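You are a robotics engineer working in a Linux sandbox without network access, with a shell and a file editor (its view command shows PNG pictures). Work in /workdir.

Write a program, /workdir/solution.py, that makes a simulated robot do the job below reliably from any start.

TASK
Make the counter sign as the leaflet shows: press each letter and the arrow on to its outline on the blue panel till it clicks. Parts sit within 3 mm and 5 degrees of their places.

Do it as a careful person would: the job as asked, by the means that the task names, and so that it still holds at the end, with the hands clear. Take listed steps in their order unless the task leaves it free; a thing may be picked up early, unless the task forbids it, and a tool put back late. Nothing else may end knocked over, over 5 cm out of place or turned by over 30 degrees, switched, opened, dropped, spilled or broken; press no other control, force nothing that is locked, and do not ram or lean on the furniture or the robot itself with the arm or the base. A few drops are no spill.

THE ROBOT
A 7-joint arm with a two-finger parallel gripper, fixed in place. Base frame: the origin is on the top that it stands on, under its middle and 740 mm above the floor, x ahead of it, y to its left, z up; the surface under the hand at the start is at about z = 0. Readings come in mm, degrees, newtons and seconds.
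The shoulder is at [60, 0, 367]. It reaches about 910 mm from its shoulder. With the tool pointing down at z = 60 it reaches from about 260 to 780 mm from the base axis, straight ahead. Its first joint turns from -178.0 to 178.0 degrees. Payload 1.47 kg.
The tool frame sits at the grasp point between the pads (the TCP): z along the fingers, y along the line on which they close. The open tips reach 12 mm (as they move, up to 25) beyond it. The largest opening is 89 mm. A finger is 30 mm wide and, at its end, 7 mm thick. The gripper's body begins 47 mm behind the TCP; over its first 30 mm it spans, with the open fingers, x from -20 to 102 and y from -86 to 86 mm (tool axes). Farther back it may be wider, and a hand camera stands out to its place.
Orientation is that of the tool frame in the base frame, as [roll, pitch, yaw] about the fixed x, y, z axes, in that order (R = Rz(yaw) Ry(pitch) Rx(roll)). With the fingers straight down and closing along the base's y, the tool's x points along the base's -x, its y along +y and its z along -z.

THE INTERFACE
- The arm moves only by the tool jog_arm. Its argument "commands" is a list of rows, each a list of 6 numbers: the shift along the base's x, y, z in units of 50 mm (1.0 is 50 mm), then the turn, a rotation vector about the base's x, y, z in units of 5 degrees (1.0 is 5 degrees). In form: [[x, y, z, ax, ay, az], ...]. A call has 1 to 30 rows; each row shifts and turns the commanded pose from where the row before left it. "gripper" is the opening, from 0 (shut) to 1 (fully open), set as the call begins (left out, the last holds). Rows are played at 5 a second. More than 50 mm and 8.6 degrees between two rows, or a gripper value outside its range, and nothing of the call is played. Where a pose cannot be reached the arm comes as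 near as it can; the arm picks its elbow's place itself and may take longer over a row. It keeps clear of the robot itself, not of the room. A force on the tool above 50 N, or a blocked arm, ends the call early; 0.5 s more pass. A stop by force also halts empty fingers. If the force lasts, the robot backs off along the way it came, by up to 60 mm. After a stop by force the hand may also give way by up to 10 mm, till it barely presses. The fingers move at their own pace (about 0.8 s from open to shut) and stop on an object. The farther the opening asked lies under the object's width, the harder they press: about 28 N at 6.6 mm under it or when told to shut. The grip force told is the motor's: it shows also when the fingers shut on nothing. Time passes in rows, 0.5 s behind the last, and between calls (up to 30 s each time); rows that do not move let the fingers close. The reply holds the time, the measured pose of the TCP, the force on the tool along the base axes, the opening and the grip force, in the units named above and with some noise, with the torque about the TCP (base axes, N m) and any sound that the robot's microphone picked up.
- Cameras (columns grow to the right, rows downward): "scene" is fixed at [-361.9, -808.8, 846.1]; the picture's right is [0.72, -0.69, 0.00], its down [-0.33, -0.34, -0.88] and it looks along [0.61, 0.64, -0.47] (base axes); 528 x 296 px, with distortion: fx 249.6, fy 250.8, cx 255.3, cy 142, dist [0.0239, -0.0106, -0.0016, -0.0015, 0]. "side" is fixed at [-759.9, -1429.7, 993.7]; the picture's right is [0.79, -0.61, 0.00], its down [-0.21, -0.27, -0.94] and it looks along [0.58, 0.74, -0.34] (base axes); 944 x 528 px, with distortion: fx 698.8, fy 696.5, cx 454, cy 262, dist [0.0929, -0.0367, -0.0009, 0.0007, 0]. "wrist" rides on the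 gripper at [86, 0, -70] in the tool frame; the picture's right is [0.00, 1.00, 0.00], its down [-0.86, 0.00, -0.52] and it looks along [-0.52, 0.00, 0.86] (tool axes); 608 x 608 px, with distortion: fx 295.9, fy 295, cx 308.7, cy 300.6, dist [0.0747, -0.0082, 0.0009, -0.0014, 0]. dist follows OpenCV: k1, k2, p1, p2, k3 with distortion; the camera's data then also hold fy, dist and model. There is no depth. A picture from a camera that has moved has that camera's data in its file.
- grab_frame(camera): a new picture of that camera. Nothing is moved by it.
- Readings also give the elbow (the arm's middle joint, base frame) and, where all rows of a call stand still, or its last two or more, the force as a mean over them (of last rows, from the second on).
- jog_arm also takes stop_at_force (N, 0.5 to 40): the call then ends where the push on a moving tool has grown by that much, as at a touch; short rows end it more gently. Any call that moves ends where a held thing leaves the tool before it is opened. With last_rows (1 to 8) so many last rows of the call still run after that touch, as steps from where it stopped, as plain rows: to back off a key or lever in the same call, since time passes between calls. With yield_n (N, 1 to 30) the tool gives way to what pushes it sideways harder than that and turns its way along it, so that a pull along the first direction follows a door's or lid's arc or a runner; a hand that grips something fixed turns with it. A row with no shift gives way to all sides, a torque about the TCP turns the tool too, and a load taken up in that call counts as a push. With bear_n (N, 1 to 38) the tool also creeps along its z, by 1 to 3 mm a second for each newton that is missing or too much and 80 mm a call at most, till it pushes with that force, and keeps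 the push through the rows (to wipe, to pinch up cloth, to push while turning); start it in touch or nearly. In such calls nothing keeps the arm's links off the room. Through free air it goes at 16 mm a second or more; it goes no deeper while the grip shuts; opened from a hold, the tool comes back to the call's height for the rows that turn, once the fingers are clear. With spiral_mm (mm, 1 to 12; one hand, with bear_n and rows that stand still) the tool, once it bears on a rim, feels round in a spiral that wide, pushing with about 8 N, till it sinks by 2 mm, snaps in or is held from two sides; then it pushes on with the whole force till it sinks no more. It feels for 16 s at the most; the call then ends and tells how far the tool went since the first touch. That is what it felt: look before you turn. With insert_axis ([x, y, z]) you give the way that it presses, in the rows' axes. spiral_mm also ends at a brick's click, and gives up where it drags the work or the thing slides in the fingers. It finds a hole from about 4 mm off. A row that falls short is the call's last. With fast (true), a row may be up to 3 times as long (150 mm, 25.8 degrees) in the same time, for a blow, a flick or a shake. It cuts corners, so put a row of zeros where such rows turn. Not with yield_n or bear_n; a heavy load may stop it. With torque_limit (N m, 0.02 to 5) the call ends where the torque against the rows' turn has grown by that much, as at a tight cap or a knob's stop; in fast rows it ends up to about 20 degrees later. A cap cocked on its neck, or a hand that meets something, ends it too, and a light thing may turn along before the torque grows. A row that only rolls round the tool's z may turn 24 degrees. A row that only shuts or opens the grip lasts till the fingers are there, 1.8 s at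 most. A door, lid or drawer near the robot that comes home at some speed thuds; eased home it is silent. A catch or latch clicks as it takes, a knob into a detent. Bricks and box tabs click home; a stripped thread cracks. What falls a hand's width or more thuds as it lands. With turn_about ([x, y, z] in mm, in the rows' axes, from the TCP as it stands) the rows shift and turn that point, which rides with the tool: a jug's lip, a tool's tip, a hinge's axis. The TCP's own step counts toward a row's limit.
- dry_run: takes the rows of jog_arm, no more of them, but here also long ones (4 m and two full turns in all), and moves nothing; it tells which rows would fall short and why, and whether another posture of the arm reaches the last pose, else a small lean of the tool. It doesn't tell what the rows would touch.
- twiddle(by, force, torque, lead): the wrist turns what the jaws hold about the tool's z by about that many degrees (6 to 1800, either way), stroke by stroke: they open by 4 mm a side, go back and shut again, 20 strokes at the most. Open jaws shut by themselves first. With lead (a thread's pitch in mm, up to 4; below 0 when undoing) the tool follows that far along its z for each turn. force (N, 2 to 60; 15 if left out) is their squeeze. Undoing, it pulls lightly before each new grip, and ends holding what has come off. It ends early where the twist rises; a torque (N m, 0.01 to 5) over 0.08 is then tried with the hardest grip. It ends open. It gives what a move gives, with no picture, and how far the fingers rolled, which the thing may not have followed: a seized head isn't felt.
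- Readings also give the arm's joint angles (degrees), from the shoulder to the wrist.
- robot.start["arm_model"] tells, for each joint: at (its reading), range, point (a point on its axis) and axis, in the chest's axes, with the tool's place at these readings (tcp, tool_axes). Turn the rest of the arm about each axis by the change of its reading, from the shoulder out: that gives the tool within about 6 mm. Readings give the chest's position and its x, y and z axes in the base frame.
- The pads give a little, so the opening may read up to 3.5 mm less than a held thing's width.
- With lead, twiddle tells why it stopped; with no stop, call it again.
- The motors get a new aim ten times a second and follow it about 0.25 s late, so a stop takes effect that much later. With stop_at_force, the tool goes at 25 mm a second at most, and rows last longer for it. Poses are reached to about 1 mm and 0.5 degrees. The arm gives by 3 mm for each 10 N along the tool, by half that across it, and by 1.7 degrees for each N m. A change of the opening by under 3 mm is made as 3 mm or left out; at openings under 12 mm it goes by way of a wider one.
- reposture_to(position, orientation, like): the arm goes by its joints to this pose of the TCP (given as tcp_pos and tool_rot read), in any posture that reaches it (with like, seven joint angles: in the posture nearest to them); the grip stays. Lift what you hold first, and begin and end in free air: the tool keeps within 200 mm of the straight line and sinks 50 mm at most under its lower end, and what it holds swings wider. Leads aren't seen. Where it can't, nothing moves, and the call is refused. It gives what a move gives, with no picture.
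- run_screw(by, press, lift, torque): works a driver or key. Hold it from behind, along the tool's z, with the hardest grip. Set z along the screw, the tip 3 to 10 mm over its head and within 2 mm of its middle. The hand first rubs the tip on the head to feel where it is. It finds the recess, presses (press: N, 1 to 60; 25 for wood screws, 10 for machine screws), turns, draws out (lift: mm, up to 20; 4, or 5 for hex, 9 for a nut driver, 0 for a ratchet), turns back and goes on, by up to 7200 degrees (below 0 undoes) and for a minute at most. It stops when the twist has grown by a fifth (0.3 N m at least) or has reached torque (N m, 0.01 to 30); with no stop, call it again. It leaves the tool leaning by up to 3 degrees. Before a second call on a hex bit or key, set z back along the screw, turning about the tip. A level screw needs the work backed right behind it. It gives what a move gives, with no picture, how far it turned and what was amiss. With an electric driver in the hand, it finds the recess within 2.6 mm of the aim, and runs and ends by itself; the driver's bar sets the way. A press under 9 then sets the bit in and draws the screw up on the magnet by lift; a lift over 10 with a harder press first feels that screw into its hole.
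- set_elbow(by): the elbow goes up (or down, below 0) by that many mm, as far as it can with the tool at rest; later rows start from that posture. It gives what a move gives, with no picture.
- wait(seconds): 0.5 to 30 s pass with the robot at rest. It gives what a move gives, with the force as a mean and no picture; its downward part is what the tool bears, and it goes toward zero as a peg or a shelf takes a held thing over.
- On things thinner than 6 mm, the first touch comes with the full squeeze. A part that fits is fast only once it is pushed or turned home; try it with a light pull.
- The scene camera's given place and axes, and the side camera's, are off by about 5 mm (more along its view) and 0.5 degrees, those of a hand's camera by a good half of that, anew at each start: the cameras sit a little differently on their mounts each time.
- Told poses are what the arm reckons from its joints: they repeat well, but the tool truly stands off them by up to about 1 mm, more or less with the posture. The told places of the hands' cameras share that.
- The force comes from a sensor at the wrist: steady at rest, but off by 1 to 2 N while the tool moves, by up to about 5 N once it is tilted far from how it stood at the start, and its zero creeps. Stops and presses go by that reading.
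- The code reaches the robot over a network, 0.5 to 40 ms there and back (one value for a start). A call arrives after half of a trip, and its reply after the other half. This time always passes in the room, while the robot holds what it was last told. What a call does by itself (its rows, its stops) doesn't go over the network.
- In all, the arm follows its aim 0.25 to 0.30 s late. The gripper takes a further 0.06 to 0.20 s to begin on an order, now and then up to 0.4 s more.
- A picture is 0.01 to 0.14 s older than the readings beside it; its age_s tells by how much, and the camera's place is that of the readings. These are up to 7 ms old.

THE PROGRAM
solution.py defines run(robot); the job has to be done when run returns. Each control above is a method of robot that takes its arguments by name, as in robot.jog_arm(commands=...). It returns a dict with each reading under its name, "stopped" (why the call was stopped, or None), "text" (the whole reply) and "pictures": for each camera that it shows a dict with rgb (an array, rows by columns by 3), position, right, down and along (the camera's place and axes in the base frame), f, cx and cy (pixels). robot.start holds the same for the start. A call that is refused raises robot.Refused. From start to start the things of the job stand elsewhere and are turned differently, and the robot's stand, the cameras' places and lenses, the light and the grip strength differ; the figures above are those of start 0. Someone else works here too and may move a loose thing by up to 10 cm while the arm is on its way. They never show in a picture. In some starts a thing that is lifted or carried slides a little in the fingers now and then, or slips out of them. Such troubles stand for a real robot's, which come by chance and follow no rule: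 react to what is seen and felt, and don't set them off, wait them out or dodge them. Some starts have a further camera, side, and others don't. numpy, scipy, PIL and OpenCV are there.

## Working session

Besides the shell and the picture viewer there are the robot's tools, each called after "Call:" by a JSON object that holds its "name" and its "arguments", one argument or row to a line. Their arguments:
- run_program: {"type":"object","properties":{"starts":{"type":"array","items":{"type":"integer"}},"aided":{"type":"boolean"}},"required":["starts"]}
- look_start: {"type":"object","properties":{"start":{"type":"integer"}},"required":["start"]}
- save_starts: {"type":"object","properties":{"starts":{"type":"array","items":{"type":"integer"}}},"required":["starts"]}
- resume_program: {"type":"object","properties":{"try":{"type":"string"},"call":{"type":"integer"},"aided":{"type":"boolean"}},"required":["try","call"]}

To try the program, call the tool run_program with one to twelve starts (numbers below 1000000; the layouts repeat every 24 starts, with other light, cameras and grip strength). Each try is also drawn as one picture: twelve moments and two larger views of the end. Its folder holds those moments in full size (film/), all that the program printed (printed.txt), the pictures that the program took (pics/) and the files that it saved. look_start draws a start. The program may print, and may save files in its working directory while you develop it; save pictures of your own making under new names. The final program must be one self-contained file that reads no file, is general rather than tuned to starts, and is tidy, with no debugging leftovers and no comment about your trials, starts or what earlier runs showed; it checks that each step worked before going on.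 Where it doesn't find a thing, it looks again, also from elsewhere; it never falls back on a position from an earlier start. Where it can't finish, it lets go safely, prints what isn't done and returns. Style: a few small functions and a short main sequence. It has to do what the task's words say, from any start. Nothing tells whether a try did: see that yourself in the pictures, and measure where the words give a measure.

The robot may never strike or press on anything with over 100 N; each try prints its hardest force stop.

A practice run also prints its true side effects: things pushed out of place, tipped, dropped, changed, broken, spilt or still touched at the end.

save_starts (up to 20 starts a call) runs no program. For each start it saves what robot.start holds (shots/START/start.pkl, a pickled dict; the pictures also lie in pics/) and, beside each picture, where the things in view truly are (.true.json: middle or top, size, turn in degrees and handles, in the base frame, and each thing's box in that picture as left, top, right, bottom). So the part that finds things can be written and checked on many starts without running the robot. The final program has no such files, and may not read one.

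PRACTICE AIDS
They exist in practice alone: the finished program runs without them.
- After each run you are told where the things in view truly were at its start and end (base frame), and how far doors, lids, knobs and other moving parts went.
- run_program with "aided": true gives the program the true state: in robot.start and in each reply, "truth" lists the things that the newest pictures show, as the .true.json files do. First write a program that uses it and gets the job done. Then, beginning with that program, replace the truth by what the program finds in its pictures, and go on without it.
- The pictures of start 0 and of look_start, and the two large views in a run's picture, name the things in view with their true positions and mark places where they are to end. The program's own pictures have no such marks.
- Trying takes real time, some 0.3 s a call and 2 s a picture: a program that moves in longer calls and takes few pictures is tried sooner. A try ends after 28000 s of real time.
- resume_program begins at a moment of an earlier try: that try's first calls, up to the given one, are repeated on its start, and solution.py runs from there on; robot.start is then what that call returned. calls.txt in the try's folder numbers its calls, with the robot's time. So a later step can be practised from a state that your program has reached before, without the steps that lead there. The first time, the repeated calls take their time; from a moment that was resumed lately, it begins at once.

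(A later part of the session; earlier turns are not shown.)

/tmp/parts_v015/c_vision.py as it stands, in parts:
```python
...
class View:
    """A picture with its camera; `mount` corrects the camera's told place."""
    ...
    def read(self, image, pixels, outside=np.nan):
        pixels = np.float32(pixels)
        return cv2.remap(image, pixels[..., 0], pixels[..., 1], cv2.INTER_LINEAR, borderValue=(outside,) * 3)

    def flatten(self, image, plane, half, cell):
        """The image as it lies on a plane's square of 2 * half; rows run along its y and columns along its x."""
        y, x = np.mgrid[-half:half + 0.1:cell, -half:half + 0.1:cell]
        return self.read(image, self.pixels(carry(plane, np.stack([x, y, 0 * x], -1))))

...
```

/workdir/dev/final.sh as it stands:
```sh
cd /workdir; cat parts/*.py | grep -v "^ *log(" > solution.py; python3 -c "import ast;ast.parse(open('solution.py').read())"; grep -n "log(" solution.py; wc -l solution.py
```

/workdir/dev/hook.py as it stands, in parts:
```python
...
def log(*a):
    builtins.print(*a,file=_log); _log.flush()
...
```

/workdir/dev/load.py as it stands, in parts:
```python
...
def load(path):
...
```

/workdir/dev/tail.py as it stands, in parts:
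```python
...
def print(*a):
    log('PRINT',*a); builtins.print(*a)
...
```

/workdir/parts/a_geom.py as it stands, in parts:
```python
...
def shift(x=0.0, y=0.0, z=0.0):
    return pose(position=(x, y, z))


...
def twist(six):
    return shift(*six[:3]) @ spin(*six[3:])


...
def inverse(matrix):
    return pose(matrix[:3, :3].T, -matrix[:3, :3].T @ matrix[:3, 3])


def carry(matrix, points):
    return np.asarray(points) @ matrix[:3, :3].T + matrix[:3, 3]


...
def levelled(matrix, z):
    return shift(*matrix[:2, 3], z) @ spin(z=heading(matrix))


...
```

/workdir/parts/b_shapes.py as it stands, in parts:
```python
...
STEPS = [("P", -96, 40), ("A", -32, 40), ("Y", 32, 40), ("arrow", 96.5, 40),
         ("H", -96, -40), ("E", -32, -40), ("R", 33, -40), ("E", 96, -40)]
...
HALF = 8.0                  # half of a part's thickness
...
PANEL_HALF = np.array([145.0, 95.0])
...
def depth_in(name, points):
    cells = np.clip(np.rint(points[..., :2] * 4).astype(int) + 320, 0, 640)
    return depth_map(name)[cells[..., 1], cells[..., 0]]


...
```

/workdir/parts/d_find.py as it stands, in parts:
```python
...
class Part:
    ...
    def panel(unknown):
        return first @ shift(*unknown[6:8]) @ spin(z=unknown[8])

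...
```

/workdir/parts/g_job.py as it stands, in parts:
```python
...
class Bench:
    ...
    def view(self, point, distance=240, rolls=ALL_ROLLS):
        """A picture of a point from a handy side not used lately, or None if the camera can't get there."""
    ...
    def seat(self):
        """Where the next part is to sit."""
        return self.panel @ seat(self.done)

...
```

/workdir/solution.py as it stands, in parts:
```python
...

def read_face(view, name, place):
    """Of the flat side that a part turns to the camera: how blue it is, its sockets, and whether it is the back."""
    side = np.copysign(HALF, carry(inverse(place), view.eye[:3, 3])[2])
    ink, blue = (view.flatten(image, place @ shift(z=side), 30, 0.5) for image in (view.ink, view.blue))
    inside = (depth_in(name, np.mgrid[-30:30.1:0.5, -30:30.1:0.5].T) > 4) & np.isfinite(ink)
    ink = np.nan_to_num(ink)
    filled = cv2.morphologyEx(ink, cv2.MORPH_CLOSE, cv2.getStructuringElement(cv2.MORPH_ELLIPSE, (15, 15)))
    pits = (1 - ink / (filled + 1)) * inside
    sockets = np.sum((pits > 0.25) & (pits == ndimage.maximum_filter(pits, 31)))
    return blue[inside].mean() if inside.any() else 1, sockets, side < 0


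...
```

Call:
{"name": "run_program", "arguments": {
  "starts": [3000,3017,3022,3004,3008,3023]
}}

```text
start 3000: the program ran to its end; ended at 569 s after 287 calls; force stops 0; side effects: none; picture: runs/035_start3000/film.png
truly, at the start (base frame, mm): blue sign panel middle [286.0, -191.0, 9.0], turned -97.0 degrees; letter p middle [247.0, 83.0, 17.0], turned -153.0 degrees; letter a middle [388.0, 45.0, 15.0], turned -140.0 degrees; letter y middle [373.0, -446.0, 17.0], turned -99.0 degrees; sign arrow middle [288.0, -400.0, 17.0], turned -123.0 degrees; letter h middle [237.0, 169.0, 16.0], turned 71.0 degrees; letter e middle [327.0, 128.0, 17.0], turned -79.0 degrees; letter r middle [321.0, -532.0, 17.0], turned 118.0 degrees; letter e middle [203.0, -391.0, 17.0], turned 67.0 degrees; right letter board middle [290.0, -475.0, 5.0], turned -90.0 degrees; counter sign leaflet middle [576.0, -247.0, 133.0], turned -93.0 degrees
truly, at the end (base frame, mm): blue sign panel middle [286.0, -191.0, 9.0], turned -97.0 degrees; letter p middle [337.0, -100.0, 20.0], turned -96.0 degrees; letter a middle [330.0, -164.0, 20.0], turned -97.0 degrees; letter y middle [322.0, -227.0, 20.0], turned -97.0 degrees; sign arrow middle [288.0, -400.0, 17.0], turned -123.0 degrees; letter h middle [237.0, 169.0, 16.0], turned 71.0 degrees; letter e middle [327.0, 128.0, 17.0], turned -79.0 degrees; letter r middle [321.0, -532.0, 17.0], turned 118.0 degrees; letter e middle [203.0, -391.0, 17.0], turned 67.0 degrees; right letter board middle [290.0, -475.0, 5.0], turned -90.0 degrees
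A: the part slipped out of the fingers
three done
P: there is no clear way; looking elsewhere

start 3017: the program ran to its end; ended at 459 s after 278 calls; force stops 0; side effects: none; picture: runs/035_start3017/film.png
truly, at the start (base frame, mm): blue sign panel middle [391.0, 311.0, 9.0], turned -179.0 degrees; letter p middle [625.0, 389.0, 17.0], turned -110.0 degrees; letter a middle [597.0, 259.0, 17.0], turned 29.0 degrees; letter y middle [169.0, 266.0, 17.0], turned -174.0 degrees; sign arrow middle [35.0, 379.0, 17.0], turned 138.0 degrees; letter h middle [733.0, 399.0, 16.0], turned -64.0 degrees; letter e middle [679.0, 269.0, 17.0], turned -79.0 degrees; letter r middle [92.0, 290.0, 17.0], turned -137.0 degrees; letter e middle [171.0, 409.0, 15.0], turned 168.0 degrees; right letter board middle [125.0, 310.0, 5.0], turned -180.0 degrees; counter sign leaflet middle [449.0, 60.0, 133.0], turned -174.0 degrees
truly, at the end (base frame, mm): blue sign panel middle [391.0, 311.0, 9.0], turned -179.0 degrees; letter p middle [488.0, 273.0, 20.0], turned -179.0 degrees; letter a middle [424.0, 272.0, 20.0], turned -178.0 degrees; letter y middle [360.0, 271.0, 20.0], turned -179.0 degrees; sign arrow middle [35.0, 379.0, 17.0], turned 138.0 degrees; letter h middle [733.0, 399.0, 16.0], turned -64.0 degrees; letter e middle [679.0, 269.0, 17.0], turned -79.0 degrees; letter r middle [92.0, 290.0, 17.0], turned -137.0 degrees; letter e middle [171.0, 409.0, 15.0], turned 168.0 degrees; right letter board middle [125.0, 310.0, 5.0], turned -180.0 degrees
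truly, parts that move: brown spares carton left bottom flap turns from 90 (shut) to 0 (open) degrees: 0 at the start, 0 to 0 on the way, 0 at the end
three done
whole search: it is not to be found ['E', 'E', 'H', 'R']

start 3022: the program ran to its end; ended at 435 s after 227 calls; force stops 0; side effects: none; picture: runs/035_start3022/film.png
truly, at the start (base frame, mm): blue sign panel middle [249.0, 322.0, 9.0], turned 7.0 degrees; letter p middle [211.0, 500.0, 17.0], turned -21.0 degrees; letter a middle [287.0, 526.0, 17.0], turned 157.0 degrees; letter y middle [344.0, 71.0, 17.0], turned -79.0 degrees; sign arrow middle [333.0, -68.0, 16.0], turned -89.0 degrees; letter h middle [307.0, 640.0, 17.0], turned -41.0 degrees; letter e middle [373.0, 629.0, 17.0], turned -11.0 degrees; letter r middle [329.0, -1.0, 17.0], turned 87.0 degrees; letter e middle [221.0, 93.0, 17.0], turned -54.0 degrees; counter sign leaflet middle [536.0, 355.0, 133.0], turned -93.0 degrees; right letter board middle [304.0, 23.0, 5.0], turned -85.0 degrees
truly, at the end (base frame, mm): blue sign panel middle [249.0, 321.0, 9.0], turned 7.0 degrees; letter p middle [149.0, 350.0, 20.0], turned 7.0 degrees; letter a middle [212.0, 357.0, 20.0], turned 7.0 degrees; letter y middle [276.0, 365.0, 20.0], turned 6.0 degrees; sign arrow middle [333.0, -68.0, 16.0], turned -89.0 degrees; letter h middle [307.0, 640.0, 17.0], turned -41.0 degrees; letter e middle [373.0, 629.0, 17.0], turned -11.0 degrees; letter r middle [329.0, -1.0, 17.0], turned 87.0 degrees; letter e middle [221.0, 93.0, 17.0], turned -54.0 degrees; counter sign leaflet middle [536.0, 355.0, 133.0], turned -93.0 degrees; right letter board middle [304.0, 23.0, 5.0], turned -85.0 degrees; left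 letter board middle [293.0, 571.0, 5.0], turned -98.0 degrees
three done
P: there is no clear way; looking elsewhere

start 3004: the program ran to its end; ended at 231 s after 170 calls; force stops 0; side effects: none; picture: runs/035_start3004/film.png
truly, at the start (base frame, mm): blue sign panel middle [482.0, -151.0, 9.0], turned 47.0 degrees; letter p middle [661.0, -302.0, 17.0], turned 143.0 degrees; letter a middle [599.0, -364.0, 17.0], turned 128.0 degrees; letter y middle [293.0, -78.0, 17.0], turned 63.0 degrees; sign arrow middle [234.0, 115.0, 15.0], turned -127.0 degrees; letter h middle [733.0, -359.0, 17.0], turned -117.0 degrees; letter e middle [653.0, -460.0, 17.0], turned 154.0 degrees; letter r middle [211.0, -24.0, 17.0], turned -79.0 degrees; letter e middle [372.0, 18.0, 17.0], turned -101.0 degrees; counter sign leaflet middle [258.0, -326.0, 133.0], turned 136.0 degrees; right letter board middle [274.0, 1.0, 5.0], turned 144.0 degrees
truly, at the end (base frame, mm): blue sign panel middle [482.0, -151.0, 9.0], turned 47.0 degrees; letter p middle [387.0, -194.0, 20.0], turned 47.0 degrees; letter a middle [431.0, -147.0, 20.0], turned 47.0 degrees; letter y middle [474.0, -100.0, 20.0], turned 46.0 degrees; sign arrow middle [234.0, 115.0, 15.0], turned -127.0 degrees; letter h middle [733.0, -359.0, 17.0], turned -117.0 degrees; letter e middle [653.0, -460.0, 17.0], turned 154.0 degrees; letter r middle [211.0, -24.0, 17.0], turned -79.0 degrees; letter e middle [372.0, 18.0, 17.0], turned -101.0 degrees; right letter board middle [274.0, 1.0, 5.0], turned 144.0 degrees; counter sign leaflet middle [258.0, -326.0, 133.0], turned 136.0 degrees; left letter board middle [661.0, -364.0, 5.0], turned 135.0 degrees
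truly, parts that move: brown spares carton left bottom flap turns from 90 (shut) to 0 (open) degrees: 0 at the start, 0 to 0 on the way, 0 at the end; brown spares carton back bottom flap turns from 90 (shut) to 0 (open) degrees: 0 at the start, 0 to 0 on the way, 0 at the end
three done

start 3008: the program ran to its end; ended at 467 s after 262 calls; force stops 0; side effects: none; picture: runs/035_start3008/film.png
truly, at the start (base frame, mm): blue sign panel middle [520.0, -48.0, 9.0], turned 150.0 degrees; letter p middle [725.0, -176.0, 17.0], turned 166.0 degrees; letter a middle [640.0, -273.0, 17.0], turned 134.0 degrees; letter y middle [285.0, 27.0, 18.0], turned -170.0 degrees; sign arrow middle [359.0, 205.0, 17.0], turned 37.0 degrees; letter h middle [808.0, -284.0, 16.0], turned -151.0 degrees; letter e middle [715.0, -299.0, 17.0], turned 80.0 degrees; letter r middle [245.0, 132.0, 17.0], turned 130.0 degrees; letter e middle [370.0, 131.0, 17.0], turned 127.0 degrees; right letter board middle [308.0, 131.0, 5.0], turned 135.0 degrees; counter sign leaflet middle [307.0, -244.0, 133.0], turned 134.0 degrees
truly, at the end (base frame, mm): blue sign panel middle [520.0, -48.0, 9.0], turned 150.0 degrees; letter p middle [583.0, -131.0, 20.0], turned 150.0 degrees; letter a middle [527.0, -99.0, 20.0], turned 150.0 degrees; letter y middle [472.0, -67.0, 20.0], turned 150.0 degrees; sign arrow middle [359.0, 205.0, 17.0], turned 37.0 degrees; letter h middle [808.0, -284.0, 16.0], turned -151.0 degrees; letter e middle [715.0, -299.0, 17.0], turned 80.0 degrees; letter r middle [245.0, 132.0, 17.0], turned 130.0 degrees; letter e middle [370.0, 131.0, 17.0], turned 127.0 degrees; right letter board middle [308.0, 131.0, 5.0], turned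 135.0 degrees
three done
whole search: it is not to be found ['E', 'E', 'H', 'R', 'arrow']

start 3023: the program ran to its end; ended at 556 s after 293 calls; force stops 0; side effects: none; picture: runs/035_start3023/film.png
truly, at the start (base frame, mm): blue sign panel middle [310.0, -400.0, 9.0], turned 90.0 degrees; letter p middle [399.0, -593.0, 15.0], turned -62.0 degrees; letter a middle [244.0, -643.0, 17.0], turned 93.0 degrees; letter y middle [208.0, -166.0, 13.0], turned -6.0 degrees; sign arrow middle [352.0, -50.0, 17.0], turned 106.0 degrees; letter h middle [382.0, -763.0, 17.0], turned 20.0 degrees; letter e middle [265.0, -738.0, 17.0], turned -138.0 degrees; letter r middle [362.0, -145.0, 17.0], turned 24.0 degrees; letter e middle [336.0, -217.0, 17.0], turned -73.0 degrees; counter sign leaflet middle [77.0, -479.0, 133.0], turned 95.0 degrees
truly, at the end (base frame, mm): blue sign panel middle [310.0, -400.0, 9.0], turned 90.0 degrees; letter p middle [270.0, -496.0, 20.0], turned 90.0 degrees; letter a middle [270.0, -432.0, 20.0], turned 90.0 degrees; letter y middle [270.0, -368.0, 20.0], turned 90.0 degrees; sign arrow middle [352.0, -50.0, 17.0], turned 106.0 degrees; letter h middle [382.0, -763.0, 17.0], turned 20.0 degrees; letter e middle [265.0, -738.0, 17.0], turned -138.0 degrees; letter r middle [362.0, -145.0, 17.0], turned 24.0 degrees; letter e middle [336.0, -217.0, 17.0], turned -73.0 degrees; right letter board middle [310.0, -125.0, 5.0], turned 90.0 degrees
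truly, parts that move: brown spares carton left bottom flap turns from 90 (shut) to 0 (open) degrees: 0 at the start, 0 to 0 on the way, 0 at the end; brown spares carton front bottom flap turns from 90 (shut) to 0 (open) degrees: 0 at the start, 0 to 0 on the way, 0 at the end
A: the fingers met something beside it
three done
whole search: it is not to be found ['E', 'E', 'H', 'R', 'arrow']
```

```bash
cd /workdir && for s in 3000 3022 3004; do echo == $s; awk '/PRINT three done/{f=1} f' runs/035_start$s/log.txt | grep -E "scan|PRINT" | cut -c1-140 | tail -7; done; grep -c -E "leant|blocked|meet the robot" runs/035*/log.txt; grep -h -E "leant|blocked" runs/035*/log.txt | cut -c1-300
```

```text
== 3000
  scan arrow [ 288.55 -398.81   17.79    0.84   -1.09 -122.48] 1 0.77 True 1
  scan Y [ 316.03 -311.45   16.8    -0.01   -0.01  -18.47] 0 0 False 0
  scan E [325.98 127.88  16.09  -0.62   0.78 -79.23] 1 0.77 True 1
  scan H [236.66 168.7   16.33 -14.87   9.2   71.17] 16 0.93 True 1
  scan Y [-137.2  -202.11   17.      0.      0.     32.  ] 0 0.0 False 0
  scan E [ 203.63 -390.21   16.31    0.05    0.02   66.56] 0 0.89 True 1
  scan P [ 198.89 -307.19   23.3   -94.84   -0.39  -11.96] 95 0.45 True 0
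== 3022
  scan Y [194.85 274.74  16.88   0.03   0.03 -28.7 ] 0 0 False 0
  scan Y [368.68 373.76  16.39   0.01   0.03 169.21] 0 0.2 False 0
  scan Y [389.72 263.83  16.62  15.76  14.8   37.67] 21 0.19 False 0
  scan P [ 368.48  355.44   24.7  -119.29   18.58   10.89] 120 0.28 False 0
  scan P [411.48 267.54  16.15   0.21  -0.01 177.23] 0 0.27 False 0
  scan P [296.38 270.74  24.99  -9.75 148.13  87.13] 119 0.27 False 0
  scan P [309.01 397.04  28.85  84.03 -56.66 -75.2 ] 91 0.5 True 0
== 3004
PRINT three done
  scan E [ 373.8    18.64   17.48   -0.11    0.47 -100.97] 0 0.89 True 1
  scan P [ 564.97 -151.39   22.32   15.29  100.71   85.52] 89 0.47 True 0
runs/035_start3000/log.txt:0
runs/035_start3004/log.txt:0
runs/035_start3008/log.txt:0
runs/035_start3017/log.txt:0
runs/035_start3022/log.txt:0
runs/035_start3023/log.txt:0
```

```bash
cd /workdir && cat > /tmp/ph.py <<'E'
import re,glob,pickle,sys,os
src=''.join(open(f).read() for f in sorted(glob.glob('/workdir/parts/*.py')))
exec(src); log=lambda *a:None
def frames(d):
    out={}
    with open(d+'/shots.pkl','rb') as f:
        while True:
            try: s=pickle.load(f); out[s['n']]=s
            except EOFError: return out
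def blues(view,name,place):
    side = np.copysign(HALF, carry(inverse(place), view.eye[:3, 3])[2])
    inside = (depth_in(name, np.mgrid[-30:30.1:0.5, -30:30.1:0.5].T) > 4)
    return [float(np.nanmean(view.flatten(view.blue, place @ shift(z=z), 30, 0.5)[inside])) for z in (side,0)]
flat=[];seat_=[]
for d in sorted(glob.glob('/workdir/runs/0[123]*')):
    if not (os.path.exists(d+'/shots.pkl') and os.path.exists(d+'/log.txt')): continue
    txt=open(d+'/log.txt').read().split('\n'); fr=None; n=None; mount=np.eye(4); panel=None
    for l in txt:
        m=re.match(r'\s+\[(\d+)\] grab',l)
        if m: n=int(m.group(1))
        m=re.match(r'mount \[(.*?)\]',l)
        if m: mount=twist(np.array(m.group(1).split(),float))
        m=re.match(r'panel \[(.*?)\] ([\d.]+)',l)
        if m and float(m.group(2))>0.58: panel=twist(np.array(m.group(1).split(),float))
        m=re.match(r'\s+scan (\w+) \[(.*?)\] (\d+) ([\d.]+) True',l)
        if m and 70<int(m.group(3))<110:
            fr=fr or frames(d); v=View(fr[n]['pic'],mount); pl=twist(np.array(m.group(2).split(),float))
            loc=carry(inverse(panel),pl[:3,3])
            print(d[-16:],n,m.group(1),m.group(3),m.group(4),np.round(blues(v,m.group(1),pl),2),'on panel' if (np.abs(loc[:2])<PANEL_HALF+10).all() else '')
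        m=re.match(r'offset (\d) \[(.*?)\] ([\d.]+)',l)
        if m and '/029' in d and float(m.group(3))>0.45:
            fr=fr or frames(d); v=View(fr[n]['pic'],mount); k=int(m.group(1))
            seat_.append(blues(v,STEPS[k][0],levelled(panel,panel[2,3])@seat(k)@twist(np.array(m.group(2).split(),float))))
print('seated',len(seat_),np.percentile(seat_,[50,90,100],axis=0))
E
python3 /tmp/ph.py 2>&1 | tail -50
```

```text
runs/012_start55 274 Y 91 0.79 [0.08 0.11] 
runs/012_start55 388 Y 90 0.65 [0.05 0.11] 
runs/012_start55 462 arrow 90 0.75 [0. 0.] 
runs/012_start55 562 arrow 89 0.62 [0. 0.] 
runs/012_start55 794 E 90 0.72 [0.05 0.09] 
runs/012_start55 806 E 90 0.67 [0.04 0.09] 
runs/012_start57 343 H 90 0.59 [0.   0.03] 
runs/012_start57 572 E 90 0.73 [0.   0.01] 
runs/012_start57 586 E 96 0.58 [0.01 0.03] 
runs/012_start57 597 E 90 0.73 [0.   0.01] 
runs/013_start55 70 P 90 0.82 [0.05 0.11] 
runs/013_start57 724 R 90 0.72 [0.   0.03] 
runs/021_start94 43 P 88 0.58 [0. 0.] 
runs/021_start94 56 P 90 0.83 [0. 0.] 
runs/022_start94 41 P 90 0.8 [0. 0.] 
runs/023_start55 130 A 90 0.5 [0.08 0.12] 
runs/023_start55 506 E 91 0.68 [0.06 0.09] 
runs/023_start55 742 E 90 0.71 [0.05 0.1 ] 
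runs/023_start55 755 E 86 0.48 [0.07 0.09] 
runs/023_start94 202 Y 90 0.47 [0. 0.] 
runs/023_start94 279 arrow 90 0.65 [0. 0.] 
ns/035_start3000 287 P 95 0.45 [0.16 0.19] on panel
ns/035_start3004 170 P 89 0.47 [0.2  0.55] on panel
ns/035_start3022 227 P 91 0.5 [0.03 0.34] on panel
seated 160 [[3.22234723e-06 4.68781349e-04]
 [4.51582132e-03 1.49331766e-02]
 [3.40574495e-02 6.71537966e-02]]
```

```bash
cd /workdir && python3 - <<'E'
s=open('/tmp/ph.py').read()
s=s.replace("if m and 70<int(m.group(3))<110:","if m and float(m.group(4))>0.6:").replace("([\\d.]+) True'","([\\d.]+) '")
a=s.index("            loc=carry"); b=s.index("        m=re.match(r'offset")
s=s[:a]+"            flat.append((*blues(v,m.group(1),pl),d[-14:],m.group(1),m.group(3),m.group(4)))\n"+s[b:]
s=s.replace("runs/0[123]*","runs/0[23]*").replace("'/029' in d","'/02' in d")
s+="print(len(flat)); print(*sorted(flat,key=lambda r:-r[1])[:8],sep='\\n')\n"
open('/tmp/ph2.py','w').write(s)
E
timeout 550 python3 /tmp/ph2.py 2>&1 | tail -14
```

```text
/tmp/ph2.py:13: RuntimeWarning: Mean of empty slice
  return [float(np.nanmean(view.flatten(view.blue, place @ shift(z=z), 30, 0.5)[inside])) for z in (side,0)]
seated 497 [[8.40613939e-05 9.22704814e-04]
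 [3.88087116e-02 4.87415582e-02]
 [1.32718682e-01 1.54663891e-01]]
1160
(0.06590509414672852, 0.06724200397729874, 'ns/020_start77', 'A', '0', '0.89')
(0.05983871966600418, 0.03636810928583145, 'ns/020_start76', 'E', '0', '0.83')
(0.04229013994336128, 0.0317397341132164, 'ns/020_start76', 'R', '0', '0.87')
(0.00990223977714777, 0.009971153922379017, 'ns/020_start82', 'E', '0', '0.8')
(0.000852686760481447, 0.003971960861235857, 'ns/020_start76', 'A', '3', '0.85')
(0.0009695561602711678, 0.0007671836065128446, 'ns/020_start76', 'Y', '0', '0.83')
(0.0007521219085901976, 0.022382261231541634, 'ns/020_start76', 'E', '3', '0.71')
(nan, nan, 'ns/020_start76', 'E', '0', '0.74')
```

```bash
cd /workdir && python3 - <<'E'
def sub(p,old,new):
    s=open(p).read(); assert s.count(old)==1,(p,old); open(p,'w').write(s.replace(old,new))
import glob
p=[f for f in glob.glob('parts/*.py') if 'def read_face' in open(f).read()][0]
sub(p,'''    """Of the flat side that a part turns to the camera: how blue it is, its sockets, and whether it is the back."""''','''    """How blue a part's middle looks, the sockets in the side it turns to the camera, and whether that is the back."""''')
sub(p,'''    ink, blue = (view.flatten(image, place @ shift(z=side), 30, 0.5) for image in (view.ink, view.blue))
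''','''    ink, blue = view.flatten(view.ink, place @ shift(z=side), 30, 0.5), view.flatten(view.blue, place, 30, 0.5)
''')
sub(p,"& np.isfinite(ink)\n","& np.isfinite(ink + blue)\n")
E
sh dev/final.sh; awk 'length>120{print FILENAME": "FNR": "length}' solution.py; python3 -m pyflakes solution.py; grep -n -E "open\(|pickle|truth|import os" solution.py; diff dev/old/final_c.py solution.py; cp solution.py dev/old/final_d.py; ls runs | sed 's/.*start//' | sort -n | uniq | tail -12 | tr '\n' ' '
```

```text
1363 solution.py
367c367
<     """Of the flat side that a part turns to the camera: how blue it is, its sockets, and whether it is the back."""
---
>     """How blue a part's middle looks, the sockets in the side it turns to the camera, and whether that is the back."""
369,370c369,370
<     ink, blue = (view.flatten(image, place @ shift(z=side), 30, 0.5) for image in (view.ink, view.blue))
<     inside = (depth_in(name, np.mgrid[-30:30.1:0.5, -30:30.1:0.5].T) > 4) & np.isfinite(ink)
---
>     ink, blue = view.flatten(view.ink, place @ shift(z=side), 30, 0.5), view.flatten(view.blue, place, 30, 0.5)
>     inside = (depth_in(name, np.mgrid[-30:30.1:0.5, -30:30.1:0.5].T) > 4) & np.isfinite(ink + blue)
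627c627
<     if not 140 < span < 646 or abs(roll) > 168:
---
>     if not 140 < span < 646 or abs(roll) > 168 or abs(azimuth(tool[:3, 3])) > 120:
645,646c645,646
<     column = np.hypot(*(points - SHOULDER)[:, :2].T) - 66
<     return np.minimum(box_distance(points, (-135, -125, 68), (135, 225, 100)), column)
---
>     column, mast = np.hypot(*(points - SHOULDER)[:, :2].T) - 66, np.hypot(*(points[:, :2] - MAST).T) - 60
>     return np.minimum.reduce([box_distance(points, (-135, -125, 68), (135, 225, 100)), column, mast])
766a767,773
>     def raise_elbow(self, leaflet):
>         """Bring back an elbow that has swung aside, more strictly when it is near the leaflet."""
>         near = leaflet_distance(self.elbow[None], leaflet)[0] < 160
>         for tolerance in (20, 20, 20) if near else (70,):
>             if np.linalg.norm(self.elbow - limbs(self.tool)[1]) > tolerance:
>                 self.note(self.call("set_elbow", by=250))
> 
776,777c783
<             if np.linalg.norm(self.elbow - limbs(self.tool)[1]) > 70:
<                 self.note(self.call("set_elbow", by=250))
---
>             self.raise_elbow(leaflet)
1034,1037c1040,1044
<         """Look from close by at the table round a point."""
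<         view = self.view(np.array([*point[:2], BOARD_TOP + HALF]))
<         if view is not None:
<             self.scan(view, NEAR, wanted)
---
>         """Look from close by at the table round a point, unless the robot stands there."""
>         if np.linalg.norm((point - SHOULDER)[:2]) > 130:
>             view = self.view(np.array([*point[:2], BOARD_TOP + HALF]))
>             if view is not None:
>                 self.scan(view, NEAR, wanted)
1059c1066,1069
<             self.inspect(point, name)
---
>             try:
>                 self.inspect(point, name)
>             except Trouble as trouble:
>                 print(f"{name}: {trouble}; looking elsewhere")
2412 2414 2417 2419 2420 2423 3000 3004 3008 3017 3022 3023 
python3.13: No module named pyflakes
```

Call:
{"name": "run_program", "arguments": {
  "starts": [4800,4801,4802,4803,4804,4805,4806,4807,4808,4809,4810,4811]
}}

```text
start 4800: the program ran to its end; ended at 411 s after 317 calls; force stops 1, the hardest at 50 N; side effects: none; picture: runs/036_start4800/film.png
truly, at the start (base frame, mm): blue sign panel middle [287.0, -191.0, 9.0], turned -97.0 degrees; letter p middle [247.0, 83.0, 17.0], turned -153.0 degrees; letter a middle [388.0, 46.0, 15.0], turned -140.0 degrees; letter y middle [373.0, -446.0, 17.0], turned -99.0 degrees; sign arrow middle [288.0, -399.0, 17.0], turned -123.0 degrees; letter h middle [237.0, 169.0, 16.0], turned 71.0 degrees; letter e middle [327.0, 128.0, 17.0], turned -79.0 degrees; letter r middle [322.0, -532.0, 17.0], turned 118.0 degrees; letter e middle [203.0, -391.0, 17.0], turned 67.0 degrees; counter sign leaflet middle [576.0, -246.0, 133.0], turned -93.0 degrees; right letter board middle [290.0, -475.0, 5.0], turned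 -90.0 degrees; left letter board middle [287.0, 80.0, 5.0], turned -84.0 degrees
truly, at the end (base frame, mm): blue sign panel middle [287.0, -191.0, 9.0], turned -97.0 degrees; letter p middle [338.0, -100.0, 20.0], turned -97.0 degrees; letter a middle [330.0, -163.0, 20.0], turned -97.0 degrees; letter y middle [322.0, -227.0, 20.0], turned -97.0 degrees; sign arrow middle [315.0, -291.0, 20.0], turned -97.0 degrees; letter h middle [258.0, -90.0, 20.0], turned 83.0 degrees; letter e middle [251.0, -154.0, 20.0], turned -97.0 degrees; letter r middle [243.0, -219.0, 20.0], turned -97.0 degrees; letter e middle [235.0, -281.0, 20.0], turned -97.0 degrees; counter sign leaflet middle [576.0, -246.0, 133.0], turned -93.0 degrees; left letter board middle [287.0, 80.0, 5.0], turned -84.0 degrees; right letter board middle [290.0, -475.0, 5.0], turned -90.0 degrees
The sign is made: all parts have clicked home.

start 4801: the program ran to its end; ended at 399 s after 311 calls; force stops 0; side effects: none; picture: runs/036_start4801/film.png
truly, at the start (base frame, mm): blue sign panel middle [451.0, -67.0, 9.0], turned 137.0 degrees; letter p middle [629.0, -223.0, 17.0], turned -140.0 degrees; letter a middle [556.0, -281.0, 17.0], turned 133.0 degrees; letter y middle [239.0, 11.0, 17.0], turned 69.0 degrees; sign arrow middle [222.0, 235.0, 17.0], turned -141.0 degrees; letter h middle [705.0, -247.0, 17.0], turned 130.0 degrees; letter e middle [670.0, -344.0, 17.0], turned -140.0 degrees; letter r middle [189.0, 70.0, 17.0], turned 131.0 degrees; letter e middle [270.0, 160.0, 17.0], turned 78.0 degrees; right letter board middle [227.0, 125.0, 5.0], turned 140.0 degrees
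truly, at the end (base frame, mm): blue sign panel middle [451.0, -67.0, 9.0], turned 137.0 degrees; letter p middle [494.0, -162.0, 20.0], turned 137.0 degrees; letter a middle [447.0, -118.0, 20.0], turned 137.0 degrees; letter y middle [400.0, -75.0, 20.0], turned 137.0 degrees; sign arrow middle [353.0, -31.0, 20.0], turned 137.0 degrees; letter h middle [548.0, -103.0, 20.0], turned 137.0 degrees; letter e middle [501.0, -59.0, 20.0], turned 137.0 degrees; letter r middle [454.0, -15.0, 20.0], turned 137.0 degrees; letter e middle [407.0, 28.0, 20.0], turned 137.0 degrees; counter sign leaflet middle [314.0, -313.0, 133.0], turned 134.0 degrees; left letter board middle [618.0, -275.0, 5.0], turned 140.0 degrees; right letter board middle [227.0, 125.0, 5.0], turned 140.0 degrees
truly, parts that move: brown spares carton left bottom flap turns from 90 (shut) to 0 (open) degrees: 0 at the start, 0 to 0 on the way, 0 at the end; brown spares carton front bottom flap turns from 90 (shut) to 0 (open) degrees: 0 at the start, 0 to 0 on the way, 0 at the end; brown spares carton back bottom flap turns from 90 (shut) to 0 (open) degrees: 0 at the start, 0 to 0 on the way, 0 at the end
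The sign is made: all parts have clicked home.

start 4802: the program ran to its end; ended at 447 s after 346 calls; force stops 0; side effects: none; picture: runs/036_start4802/film.png
truly, at the start (base frame, mm): blue sign panel middle [504.0, -73.0, 9.0], turned 66.0 degrees; letter p middle [708.0, -209.0, 17.0], turned 92.0 degrees; letter a middle [629.0, -263.0, 17.0], turned 28.0 degrees; letter y middle [242.0, 19.0, 17.0], turned 123.0 degrees; sign arrow middle [256.0, 211.0, 17.0], turned 32.0 degrees; letter h middle [745.0, -328.0, 17.0], turned -92.0 degrees; letter e middle [670.0, -415.0, 17.0], turned -176.0 degrees; letter r middle [190.0, 92.0, 17.0], turned 133.0 degrees; letter e middle [306.0, 70.0, 17.0], turned -65.0 degrees; right letter board middle [253.0, 95.0, 5.0], turned 138.0 degrees
truly, at the end (base frame, mm): blue sign panel middle [504.0, -73.0, 9.0], turned 66.0 degrees; letter p middle [428.0, -144.0, 20.0], turned 66.0 degrees; letter a middle [454.0, -86.0, 20.0], turned 66.0 degrees; letter y middle [480.0, -27.0, 20.0], turned 66.0 degrees; sign arrow middle [506.0, 31.0, 20.0], turned 66.0 degrees; letter h middle [501.0, -177.0, 20.0], turned -114.0 degrees; letter e middle [527.0, -118.0, 20.0], turned 66.0 degrees; letter r middle [553.0, -59.0, 20.0], turned 66.0 degrees; letter e middle [579.0, -2.0, 20.0], turned 66.0 degrees; left letter board middle [661.0, -294.0, 5.0], turned 135.0 degrees; counter sign leaflet middle [284.0, -324.0, 133.0], turned 133.0 degrees; right letter board middle [253.0, 95.0, 5.0], turned 138.0 degrees
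truly, parts that move: brown spares carton back bottom flap turns from 90 (shut) to 0 (open) degrees: 0 at the start, 0 to 0 on the way, 0 at the end; brown spares carton left bottom flap turns from 90 (shut) to 0 (open) degrees: 0 at the start, 0 to 0 on the way, 0 at the end; brown spares carton front bottom flap turns from 90 (shut) to 0 (open) degrees: 0 at the start, 0 to 0 on the way, 0 at the end
H: the part slipped out of the fingers
The sign is made: all parts have clicked home.

start 4803: the program ran to its end; ended at 405 s after 330 calls; force stops 0; side effects: none; picture: runs/036_start4803/film.png
truly, at the start (base frame, mm): blue sign panel middle [583.0, -85.0, 9.0], turned 34.0 degrees; letter p middle [728.0, -225.0, 17.0], turned 137.0 degrees; letter a middle [658.0, -304.0, 17.0], turned -62.0 degrees; letter y middle [335.0, -14.0, 17.0], turned 74.0 degrees; sign arrow middle [360.0, 168.0, 17.0], turned 114.0 degrees; letter h middle [806.0, -347.0, 15.0], turned 152.0 degrees; letter e middle [735.0, -385.0, 17.0], turned 158.0 degrees; letter r middle [286.0, 69.0, 17.0], turned 92.0 degrees; letter e middle [432.0, 108.0, 17.0], turned -38.0 degrees; counter sign leaflet middle [351.0, -284.0, 133.0], turned 129.0 degrees
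truly, at the end (base frame, mm): blue sign panel middle [583.0, -85.0, 9.0], turned 34.0 degrees; letter p middle [481.0, -106.0, 20.0], turned 34.0 degrees; letter a middle [534.0, -70.0, 20.0], turned 34.0 degrees; letter y middle [587.0, -34.0, 20.0], turned 34.0 degrees; sign arrow middle [640.0, 2.0, 20.0], turned 34.0 degrees; letter h middle [526.0, -172.0, 20.0], turned 34.0 degrees; letter e middle [579.0, -136.0, 20.0], turned 34.0 degrees; letter r middle [633.0, -100.0, 20.0], turned 34.0 degrees; letter e middle [685.0, -64.0, 20.0], turned 34.0 degrees; left letter board middle [721.0, -287.0, 5.0], turned 129.0 degrees; counter sign leaflet middle [351.0, -284.0, 133.0], turned 129.0 degrees; right letter board middle [338.0, 78.0, 5.0], turned 133.0 degrees
truly, parts that move: brown spares carton left bottom flap turns from 90 (shut) to 0 (open) degrees: 0 at the start, 0 to 0 on the way, 0 at the end; brown spares carton back bottom flap turns from 90 (shut) to 0 (open) degrees: 0 at the start, 0 to 0 on the way, 0 at the end; brown spares carton front bottom flap turns from 90 (shut) to 0 (open) degrees: 0 at the start, 0 to 0 on the way, 0 at the end
The sign is made: all parts have clicked home.

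start 4804: the program ran to its end; ended at 454 s after 361 calls; force stops 0; side effects: none; picture: runs/036_start4804/film.png
truly, at the start (base frame, mm): blue sign panel middle [482.0, -151.0, 9.0], turned 47.0 degrees; letter p middle [661.0, -302.0, 17.0], turned 143.0 degrees; letter a middle [599.0, -364.0, 17.0], turned 128.0 degrees; letter y middle [293.0, -78.0, 17.0], turned 63.0 degrees; sign arrow middle [234.0, 115.0, 15.0], turned -127.0 degrees; letter h middle [733.0, -359.0, 17.0], turned -116.0 degrees; letter e middle [653.0, -460.0, 17.0], turned 154.0 degrees; letter r middle [211.0, -24.0, 17.0], turned -79.0 degrees; letter e middle [372.0, 18.0, 17.0], turned -101.0 degrees; right letter board middle [274.0, 1.0, 5.0], turned 144.0 degrees
truly, at the end (base frame, mm): blue sign panel middle [482.0, -151.0, 9.0], turned 47.0 degrees; letter p middle [387.0, -194.0, 20.0], turned 47.0 degrees; letter a middle [431.0, -147.0, 20.0], turned 47.0 degrees; letter y middle [474.0, -100.0, 20.0], turned 47.0 degrees; sign arrow middle [518.0, -53.0, 20.0], turned 47.0 degrees; letter h middle [445.0, -248.0, 20.0], turned -133.0 degrees; letter e middle [489.0, -202.0, 20.0], turned 47.0 degrees; letter r middle [533.0, -154.0, 20.0], turned 47.0 degrees; letter e middle [576.0, -108.0, 20.0], turned 47.0 degrees; counter sign leaflet middle [258.0, -326.0, 133.0], turned 136.0 degrees; right letter board middle [274.0, 1.0, 5.0], turned 144.0 degrees; left letter board middle [661.0, -364.0, 5.0], turned 135.0 degrees
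truly, parts that move: brown spares carton left bottom flap turns from 90 (shut) to 0 (open) degrees: 0 at the start, 0 to 0 on the way, 0 at the end; brown spares carton back bottom flap turns from 90 (shut) to 0 (open) degrees: 0 at the start, 0 to 0 on the way, 0 at the end; brown spares carton front bottom flap turns from 90 (shut) to 0 (open) degrees: 0 at the start, 0 to 0 on the way, 0 at the end
arrow: it cannot be seated as held
H: the fingers met something beside it
The sign is made: all parts have clicked home.

start 4805: the program ran to its end; ended at 479 s after 344 calls; force stops 0; side effects: none; picture: runs/036_start4805/film.png
truly, at the start (base frame, mm): blue sign panel middle [364.0, -321.0, 9.0], turned 179.0 degrees; letter p middle [335.0, -508.0, 17.0], turned 65.0 degrees; letter a middle [226.0, -536.0, 17.0], turned 39.0 degrees; letter y middle [333.0, -104.0, 17.0], turned -66.0 degrees; sign arrow middle [396.0, 30.0, 17.0], turned -138.0 degrees; letter h middle [396.0, -611.0, 17.0], turned -100.0 degrees; letter e middle [232.0, -639.0, 17.0], turned -98.0 degrees; letter r middle [318.0, 17.0, 17.0], turned -34.0 degrees; letter e middle [410.0, -42.0, 14.0], turned -95.0 degrees; right letter board middle [310.0, -25.0, 5.0], turned 90.0 degrees
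truly, at the end (base frame, mm): blue sign panel middle [364.0, -321.0, 9.0], turned 179.0 degrees; letter p middle [460.0, -362.0, 20.0], turned 179.0 degrees; letter a middle [396.0, -362.0, 20.0], turned -180.0 degrees; letter y middle [332.0, -361.0, 20.0], turned 179.0 degrees; sign arrow middle [267.0, -360.0, 20.0], turned 179.0 degrees; letter h middle [460.0, -282.0, 20.0], turned -1.0 degrees; letter e middle [396.0, -282.0, 20.0], turned 179.0 degrees; letter r middle [331.0, -281.0, 20.0], turned 180.0 degrees; letter e middle [268.0, -280.0, 20.0], turned 179.0 degrees; left letter board middle [310.0, -575.0, 5.0], turned 90.0 degrees; counter sign leaflet middle [47.0, -374.0, 133.0], turned 90.0 degrees; right letter board middle [310.0, -25.0, 5.0], turned 90.0 degrees
truly, parts that move: brown spares carton left bottom flap turns from 90 (shut) to 0 (open) degrees: 0 at the start, 0 to 0 on the way, 0 at the end; brown spares carton front bottom flap turns from 90 (shut) to 0 (open) degrees: 0 at the start, 0 to 0 on the way, 0 at the end; brown spares carton back bottom flap turns from 90 (shut) to 0 (open) degrees: 0 at the start, 0 to 0 on the way, 0 at the end
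E: the fingers did not close on it
The sign is made: all parts have clicked home.

start 4806: the program ran to its end; ended at 573 s after 423 calls; force stops 0; side effects: none; picture: runs/036_start4806/film.png
truly, at the start (base frame, mm): blue sign panel middle [372.0, 46.0, 9.0], turned -33.0 degrees; letter p middle [563.0, 148.0, 17.0], turned 126.0 degrees; letter a middle [634.0, 101.0, 17.0], turned 159.0 degrees; letter y middle [267.0, -235.0, 17.0], turned 147.0 degrees; sign arrow middle [102.0, -205.0, 14.0], turned -45.0 degrees; letter h middle [546.0, 269.0, 16.0], turned 155.0 degrees; letter e middle [640.0, 302.0, 17.0], turned 152.0 degrees; letter r middle [144.0, -255.0, 14.0], turned -146.0 degrees; letter e middle [312.0, -174.0, 17.0], turned -148.0 degrees; counter sign leaflet middle [577.0, -193.0, 133.0], turned -140.0 degrees; right letter board middle [234.0, -207.0, 5.0], turned -142.0 degrees; left letter board middle [612.0, 202.0, 5.0], turned -135.0 degrees
truly, at the end (base frame, mm): blue sign panel middle [372.0, 46.0, 9.0], turned -33.0 degrees; letter p middle [313.0, 132.0, 20.0], turned -33.0 degrees; letter a middle [367.0, 97.0, 20.0], turned -34.0 degrees; letter y middle [420.0, 62.0, 20.0], turned -33.0 degrees; sign arrow middle [474.0, 26.0, 20.0], turned -33.0 degrees; letter h middle [269.0, 65.0, 20.0], turned 147.0 degrees; letter e middle [323.0, 30.0, 20.0], turned -33.0 degrees; letter r middle [377.0, -6.0, 20.0], turned -33.0 degrees; letter e middle [430.0, -40.0, 20.0], turned -33.0 degrees; counter sign leaflet middle [577.0, -193.0, 133.0], turned -140.0 degrees; left letter board middle [612.0, 202.0, 5.0], turned -135.0 degrees; right letter board middle [234.0, -207.0, 5.0],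 turned -142.0 degrees
A: the part slipped out of the fingers
A: the part slipped out of the fingers
A: the part slipped out of the fingers
H: the part slipped out of the fingers
H: the arm was stopped on its way
The sign is made: all parts have clicked home.

start 4807: the program ran to its end; ended at 441 s after 361 calls; force stops 0; side effects: none; picture: runs/036_start4807/film.png
truly, at the start (base frame, mm): blue sign panel middle [367.0, -406.0, 9.0], turned -174.0 degrees; letter p middle [379.0, -592.0, 17.0], turned -175.0 degrees; letter a middle [259.0, -621.0, 17.0], turned 86.0 degrees; letter y middle [292.0, -199.0, 17.0], turned -78.0 degrees; sign arrow middle [357.0, -80.0, 17.0], turned -159.0 degrees; letter h middle [340.0, -713.0, 17.0], turned -138.0 degrees; letter e middle [246.0, -712.0, 17.0], turned 110.0 degrees; letter r middle [274.0, -61.0, 17.0], turned 14.0 degrees; letter e middle [369.0, -157.0, 17.0], turned 50.0 degrees; right letter board middle [301.0, -134.0, 5.0], turned 94.0 degrees; counter sign leaflet middle [67.0, -382.0, 133.0], turned 97.0 degrees; left letter board middle [306.0, -662.0, 5.0], turned 93.0 degrees
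truly, at the end (base frame, mm): blue sign panel middle [367.0, -405.0, 9.0], turned -174.0 degrees; letter p middle [467.0, -435.0, 20.0], turned -174.0 degrees; letter a middle [403.0, -442.0, 20.0], turned -174.0 degrees; letter y middle [340.0, -449.0, 20.0], turned -173.0 degrees; sign arrow middle [275.0, -456.0, 20.0], turned -174.0 degrees; letter h middle [458.0, -355.0, 20.0], turned -174.0 degrees; letter e middle [394.0, -362.0, 20.0], turned -174.0 degrees; letter r middle [330.0, -369.0, 20.0], turned -174.0 degrees; letter e middle [267.0, -376.0, 20.0], turned -174.0 degrees; counter sign leaflet middle [67.0, -382.0, 133.0], turned 97.0 degrees; left letter board middle [306.0, -662.0, 5.0], turned 93.0 degrees; right letter board middle [301.0, -134.0, 5.0], turned 94.0 degrees
truly, parts that move: brown spares carton left bottom flap turns from 90 (shut) to 0 (open) degrees: 0 at the start, 0 to 0 on the way, 0 at the end; brown spares carton front bottom flap turns from 90 (shut) to 0 (open) degrees: 0 at the start, 0 to 0 on the way, 0 at the end; brown spares carton back bottom flap turns from 90 (shut) to 0 (open) degrees: 0 at the start, 0 to 0 on the way, 0 at the end
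A: the part slipped out of the fingers
A: the part slipped out of the fingers
The sign is made: all parts have clicked home.

start 4808: the program ran to its end; ended at 440 s after 357 calls; force stops 0; side effects: none; picture: runs/036_start4808/film.png
truly, at the start (base frame, mm): blue sign panel middle [520.0, -48.0, 9.0], turned 150.0 degrees; letter p middle [725.0, -176.0, 17.0], turned 166.0 degrees; letter a middle [640.0, -273.0, 17.0], turned 134.0 degrees; letter y middle [285.0, 27.0, 18.0], turned -170.0 degrees; sign arrow middle [359.0, 205.0, 17.0], turned 37.0 degrees; letter h middle [808.0, -284.0, 16.0], turned -151.0 degrees; letter e middle [715.0, -299.0, 17.0], turned 80.0 degrees; letter r middle [245.0, 132.0, 17.0], turned 130.0 degrees; letter e middle [370.0, 131.0, 17.0], turned 127.0 degrees; right letter board middle [308.0, 131.0, 5.0], turned 135.0 degrees
truly, at the end (base frame, mm): blue sign panel middle [520.0, -48.0, 9.0], turned 150.0 degrees; letter p middle [583.0, -131.0, 20.0], turned 150.0 degrees; letter a middle [527.0, -99.0, 20.0], turned 151.0 degrees; letter y middle [472.0, -67.0, 20.0], turned 150.0 degrees; sign arrow middle [416.0, -35.0, 20.0], turned 150.0 degrees; letter h middle [623.0, -62.0, 20.0], turned 150.0 degrees; letter e middle [567.0, -30.0, 20.0], turned 150.0 degrees; letter r middle [511.0, 3.0, 20.0], turned 150.0 degrees; letter e middle [456.0, 34.0, 20.0], turned 150.0 degrees; counter sign leaflet middle [307.0, -244.0, 133.0], turned 134.0 degrees; right letter board middle [308.0, 131.0, 5.0], turned 135.0 degrees; left letter board middle [702.0, -267.0, 5.0], turned 141.0 degrees
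H: it cannot be seated as held
R: the part slipped out of the fingers
The sign is made: all parts have clicked home.

start 4809: the program ran to its end; ended at 431 s after 337 calls; force stops 0; side effects: none; picture: runs/036_start4809/film.png
truly, at the start (base frame, mm): blue sign panel middle [559.0, -71.0, 9.0], turned 143.0 degrees; letter p middle [720.0, -197.0, 17.0], turned 34.0 degrees; letter a middle [670.0, -294.0, 17.0], turned 128.0 degrees; letter y middle [343.0, 33.0, 17.0], turned 141.0 degrees; sign arrow middle [322.0, 192.0, 17.0], turned 68.0 degrees; letter h middle [813.0, -252.0, 17.0], turned -175.0 degrees; letter e middle [716.0, -390.0, 17.0], turned 85.0 degrees; letter r middle [293.0, 121.0, 17.0], turned 49.0 degrees; letter e middle [428.0, 87.0, 17.0], turned 60.0 degrees; right letter board middle [343.0, 95.0, 5.0], turned 135.0 degrees
truly, at the end (base frame, mm): blue sign panel middle [559.0, -71.0, 9.0], turned 143.0 degrees; letter p middle [612.0, -160.0, 20.0], turned 143.0 degrees; letter a middle [561.0, -122.0, 20.0], turned 144.0 degrees; letter y middle [510.0, -84.0, 20.0], turned 143.0 degrees; sign arrow middle [458.0, -45.0, 20.0], turned 144.0 degrees; letter h middle [660.0, -96.0, 20.0], turned 143.0 degrees; letter e middle [609.0, -58.0, 20.0], turned 143.0 degrees; letter r middle [557.0, -19.0, 20.0], turned 143.0 degrees; letter e middle [506.0, 19.0, 20.0], turned 143.0 degrees; counter sign leaflet middle [307.0, -239.0, 133.0], turned 126.0 degrees; right letter board middle [343.0, 95.0, 5.0], turned 135.0 degrees; left letter board middle [732.0, -294.0, 5.0], turned 135.0 degrees
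truly, parts that move: brown spares carton left bottom flap turns from 90 (shut) to 0 (open) degrees: 0 at the start, 0 to 0 on the way, 0 at the end; brown spares carton front bottom flap turns from 90 (shut) to 0 (open) degrees: 0 at the start, 0 to 0 on the way, 0 at the end; brown spares carton back bottom flap turns from 90 (shut) to 0 (open) degrees: 0 at the start, 0 to 0 on the way, 0 at the end; brown spares carton right bottom flap turns from 90 (shut) to 0 (open) degrees: -0 at the start, -0 to -0 on the way, -0 at the end
The sign is made: all parts have clicked home.

start 4810: the program ran to its end; ended at 412 s after 311 calls; force stops 1, the hardest at 50 N; side effects: none; picture: runs/036_start4810/film.png
truly, at the start (base frame, mm): blue sign panel middle [271.0, 209.0, 9.0], turned -93.0 degrees; letter p middle [246.0, 431.0, 17.0], turned -82.0 degrees; letter a middle [238.0, 580.0, 13.0], turned 49.0 degrees; letter y middle [328.0, -4.0, 17.0], turned -110.0 degrees; sign arrow middle [249.0, -173.0, 15.0], turned -97.0 degrees; letter h middle [197.0, 498.0, 17.0], turned -169.0 degrees; letter e middle [370.0, 539.0, 17.0], turned -128.0 degrees; letter r middle [238.0, -106.0, 17.0], turned -79.0 degrees; letter e middle [246.0, -31.0, 17.0], turned -98.0 degrees; left letter board middle [290.0, 475.0, 5.0], turned -90.0 degrees
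truly, at the end (base frame, mm): blue sign panel middle [271.0, 209.0, 9.0], turned -93.0 degrees; letter p middle [316.0, 302.0, 20.0], turned -93.0 degrees; letter a middle [313.0, 239.0, 20.0], turned -93.0 degrees; letter y middle [310.0, 175.0, 20.0], turned -93.0 degrees; sign arrow middle [306.0, 110.0, 20.0], turned -93.0 degrees; letter h middle [237.0, 307.0, 20.0], turned -93.0 degrees; letter e middle [233.0, 243.0, 20.0], turned -93.0 degrees; letter r middle [230.0, 178.0, 20.0], turned -93.0 degrees; letter e middle [226.0, 115.0, 20.0], turned -93.0 degrees; counter sign leaflet middle [558.0, 121.0, 133.0], turned -85.0 degrees; left letter board middle [290.0, 475.0, 5.0], turned -90.0 degrees; right letter board middle [290.0, -75.0, 5.0], turned -90.0 degrees
The sign is made: all parts have clicked home.

start 4811: the program ran to its end; ended at 447 s after 350 calls; force stops 0; side effects: none; picture: runs/036_start4811/film.png
truly, at the start (base frame, mm): blue sign panel middle [506.0, -62.0, 9.0], turned 132.0 degrees; letter p middle [658.0, -203.0, 17.0], turned -127.0 degrees; letter a middle [604.0, -259.0, 17.0], turned -80.0 degrees; letter y middle [293.0, 53.0, 17.0], turned -161.0 degrees; sign arrow middle [319.0, 220.0, 17.0], turned -120.0 degrees; letter h middle [726.0, -152.0, 16.0], turned 4.0 degrees; letter e middle [681.0, -335.0, 17.0], turned 114.0 degrees; letter r middle [223.0, 92.0, 17.0], turned 135.0 degrees; letter e middle [387.0, 144.0, 17.0], turned 64.0 degrees; counter sign leaflet middle [276.0, -213.0, 133.0], turned 138.0 degrees
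truly, at the end (base frame, mm): blue sign panel middle [506.0, -62.0, 9.0], turned 132.0 degrees; letter p middle [540.0, -160.0, 20.0], turned 132.0 degrees; letter a middle [498.0, -112.0, 20.0], turned 132.0 degrees; letter y middle [455.0, -65.0, 20.0], turned 132.0 degrees; sign arrow middle [412.0, -17.0, 20.0], turned 132.0 degrees; letter h middle [600.0, -107.0, 20.0], turned -48.0 degrees; letter e middle [557.0, -59.0, 20.0], turned 132.0 degrees; letter r middle [514.0, -11.0, 20.0], turned 132.0 degrees; letter e middle [472.0, 36.0, 20.0], turned 132.0 degrees; counter sign leaflet middle [276.0, -213.0, 133.0], turned 138.0 degrees; left letter board middle [696.0, -258.0, 5.0], turned 135.0 degrees; right letter board middle [300.0, 125.0, 5.0], turned 137.0 degrees
truly, parts that move: brown spares carton left bottom flap turns from 90 (shut) to 0 (open) degrees: 0 at the start, 0 to 0 on the way, 0 at the end; brown spares carton front bottom flap turns from 90 (shut) to 0 (open) degrees: 0 at the start, 0 to 0 on the way, 0 at the end; brown spares carton back bottom flap turns from 90 (shut) to 0 (open) degrees: 0 at the start, 0 to 0 on the way, 0 at the end
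E: the fingers did not close on it
The sign is made: all parts have clicked home.
```

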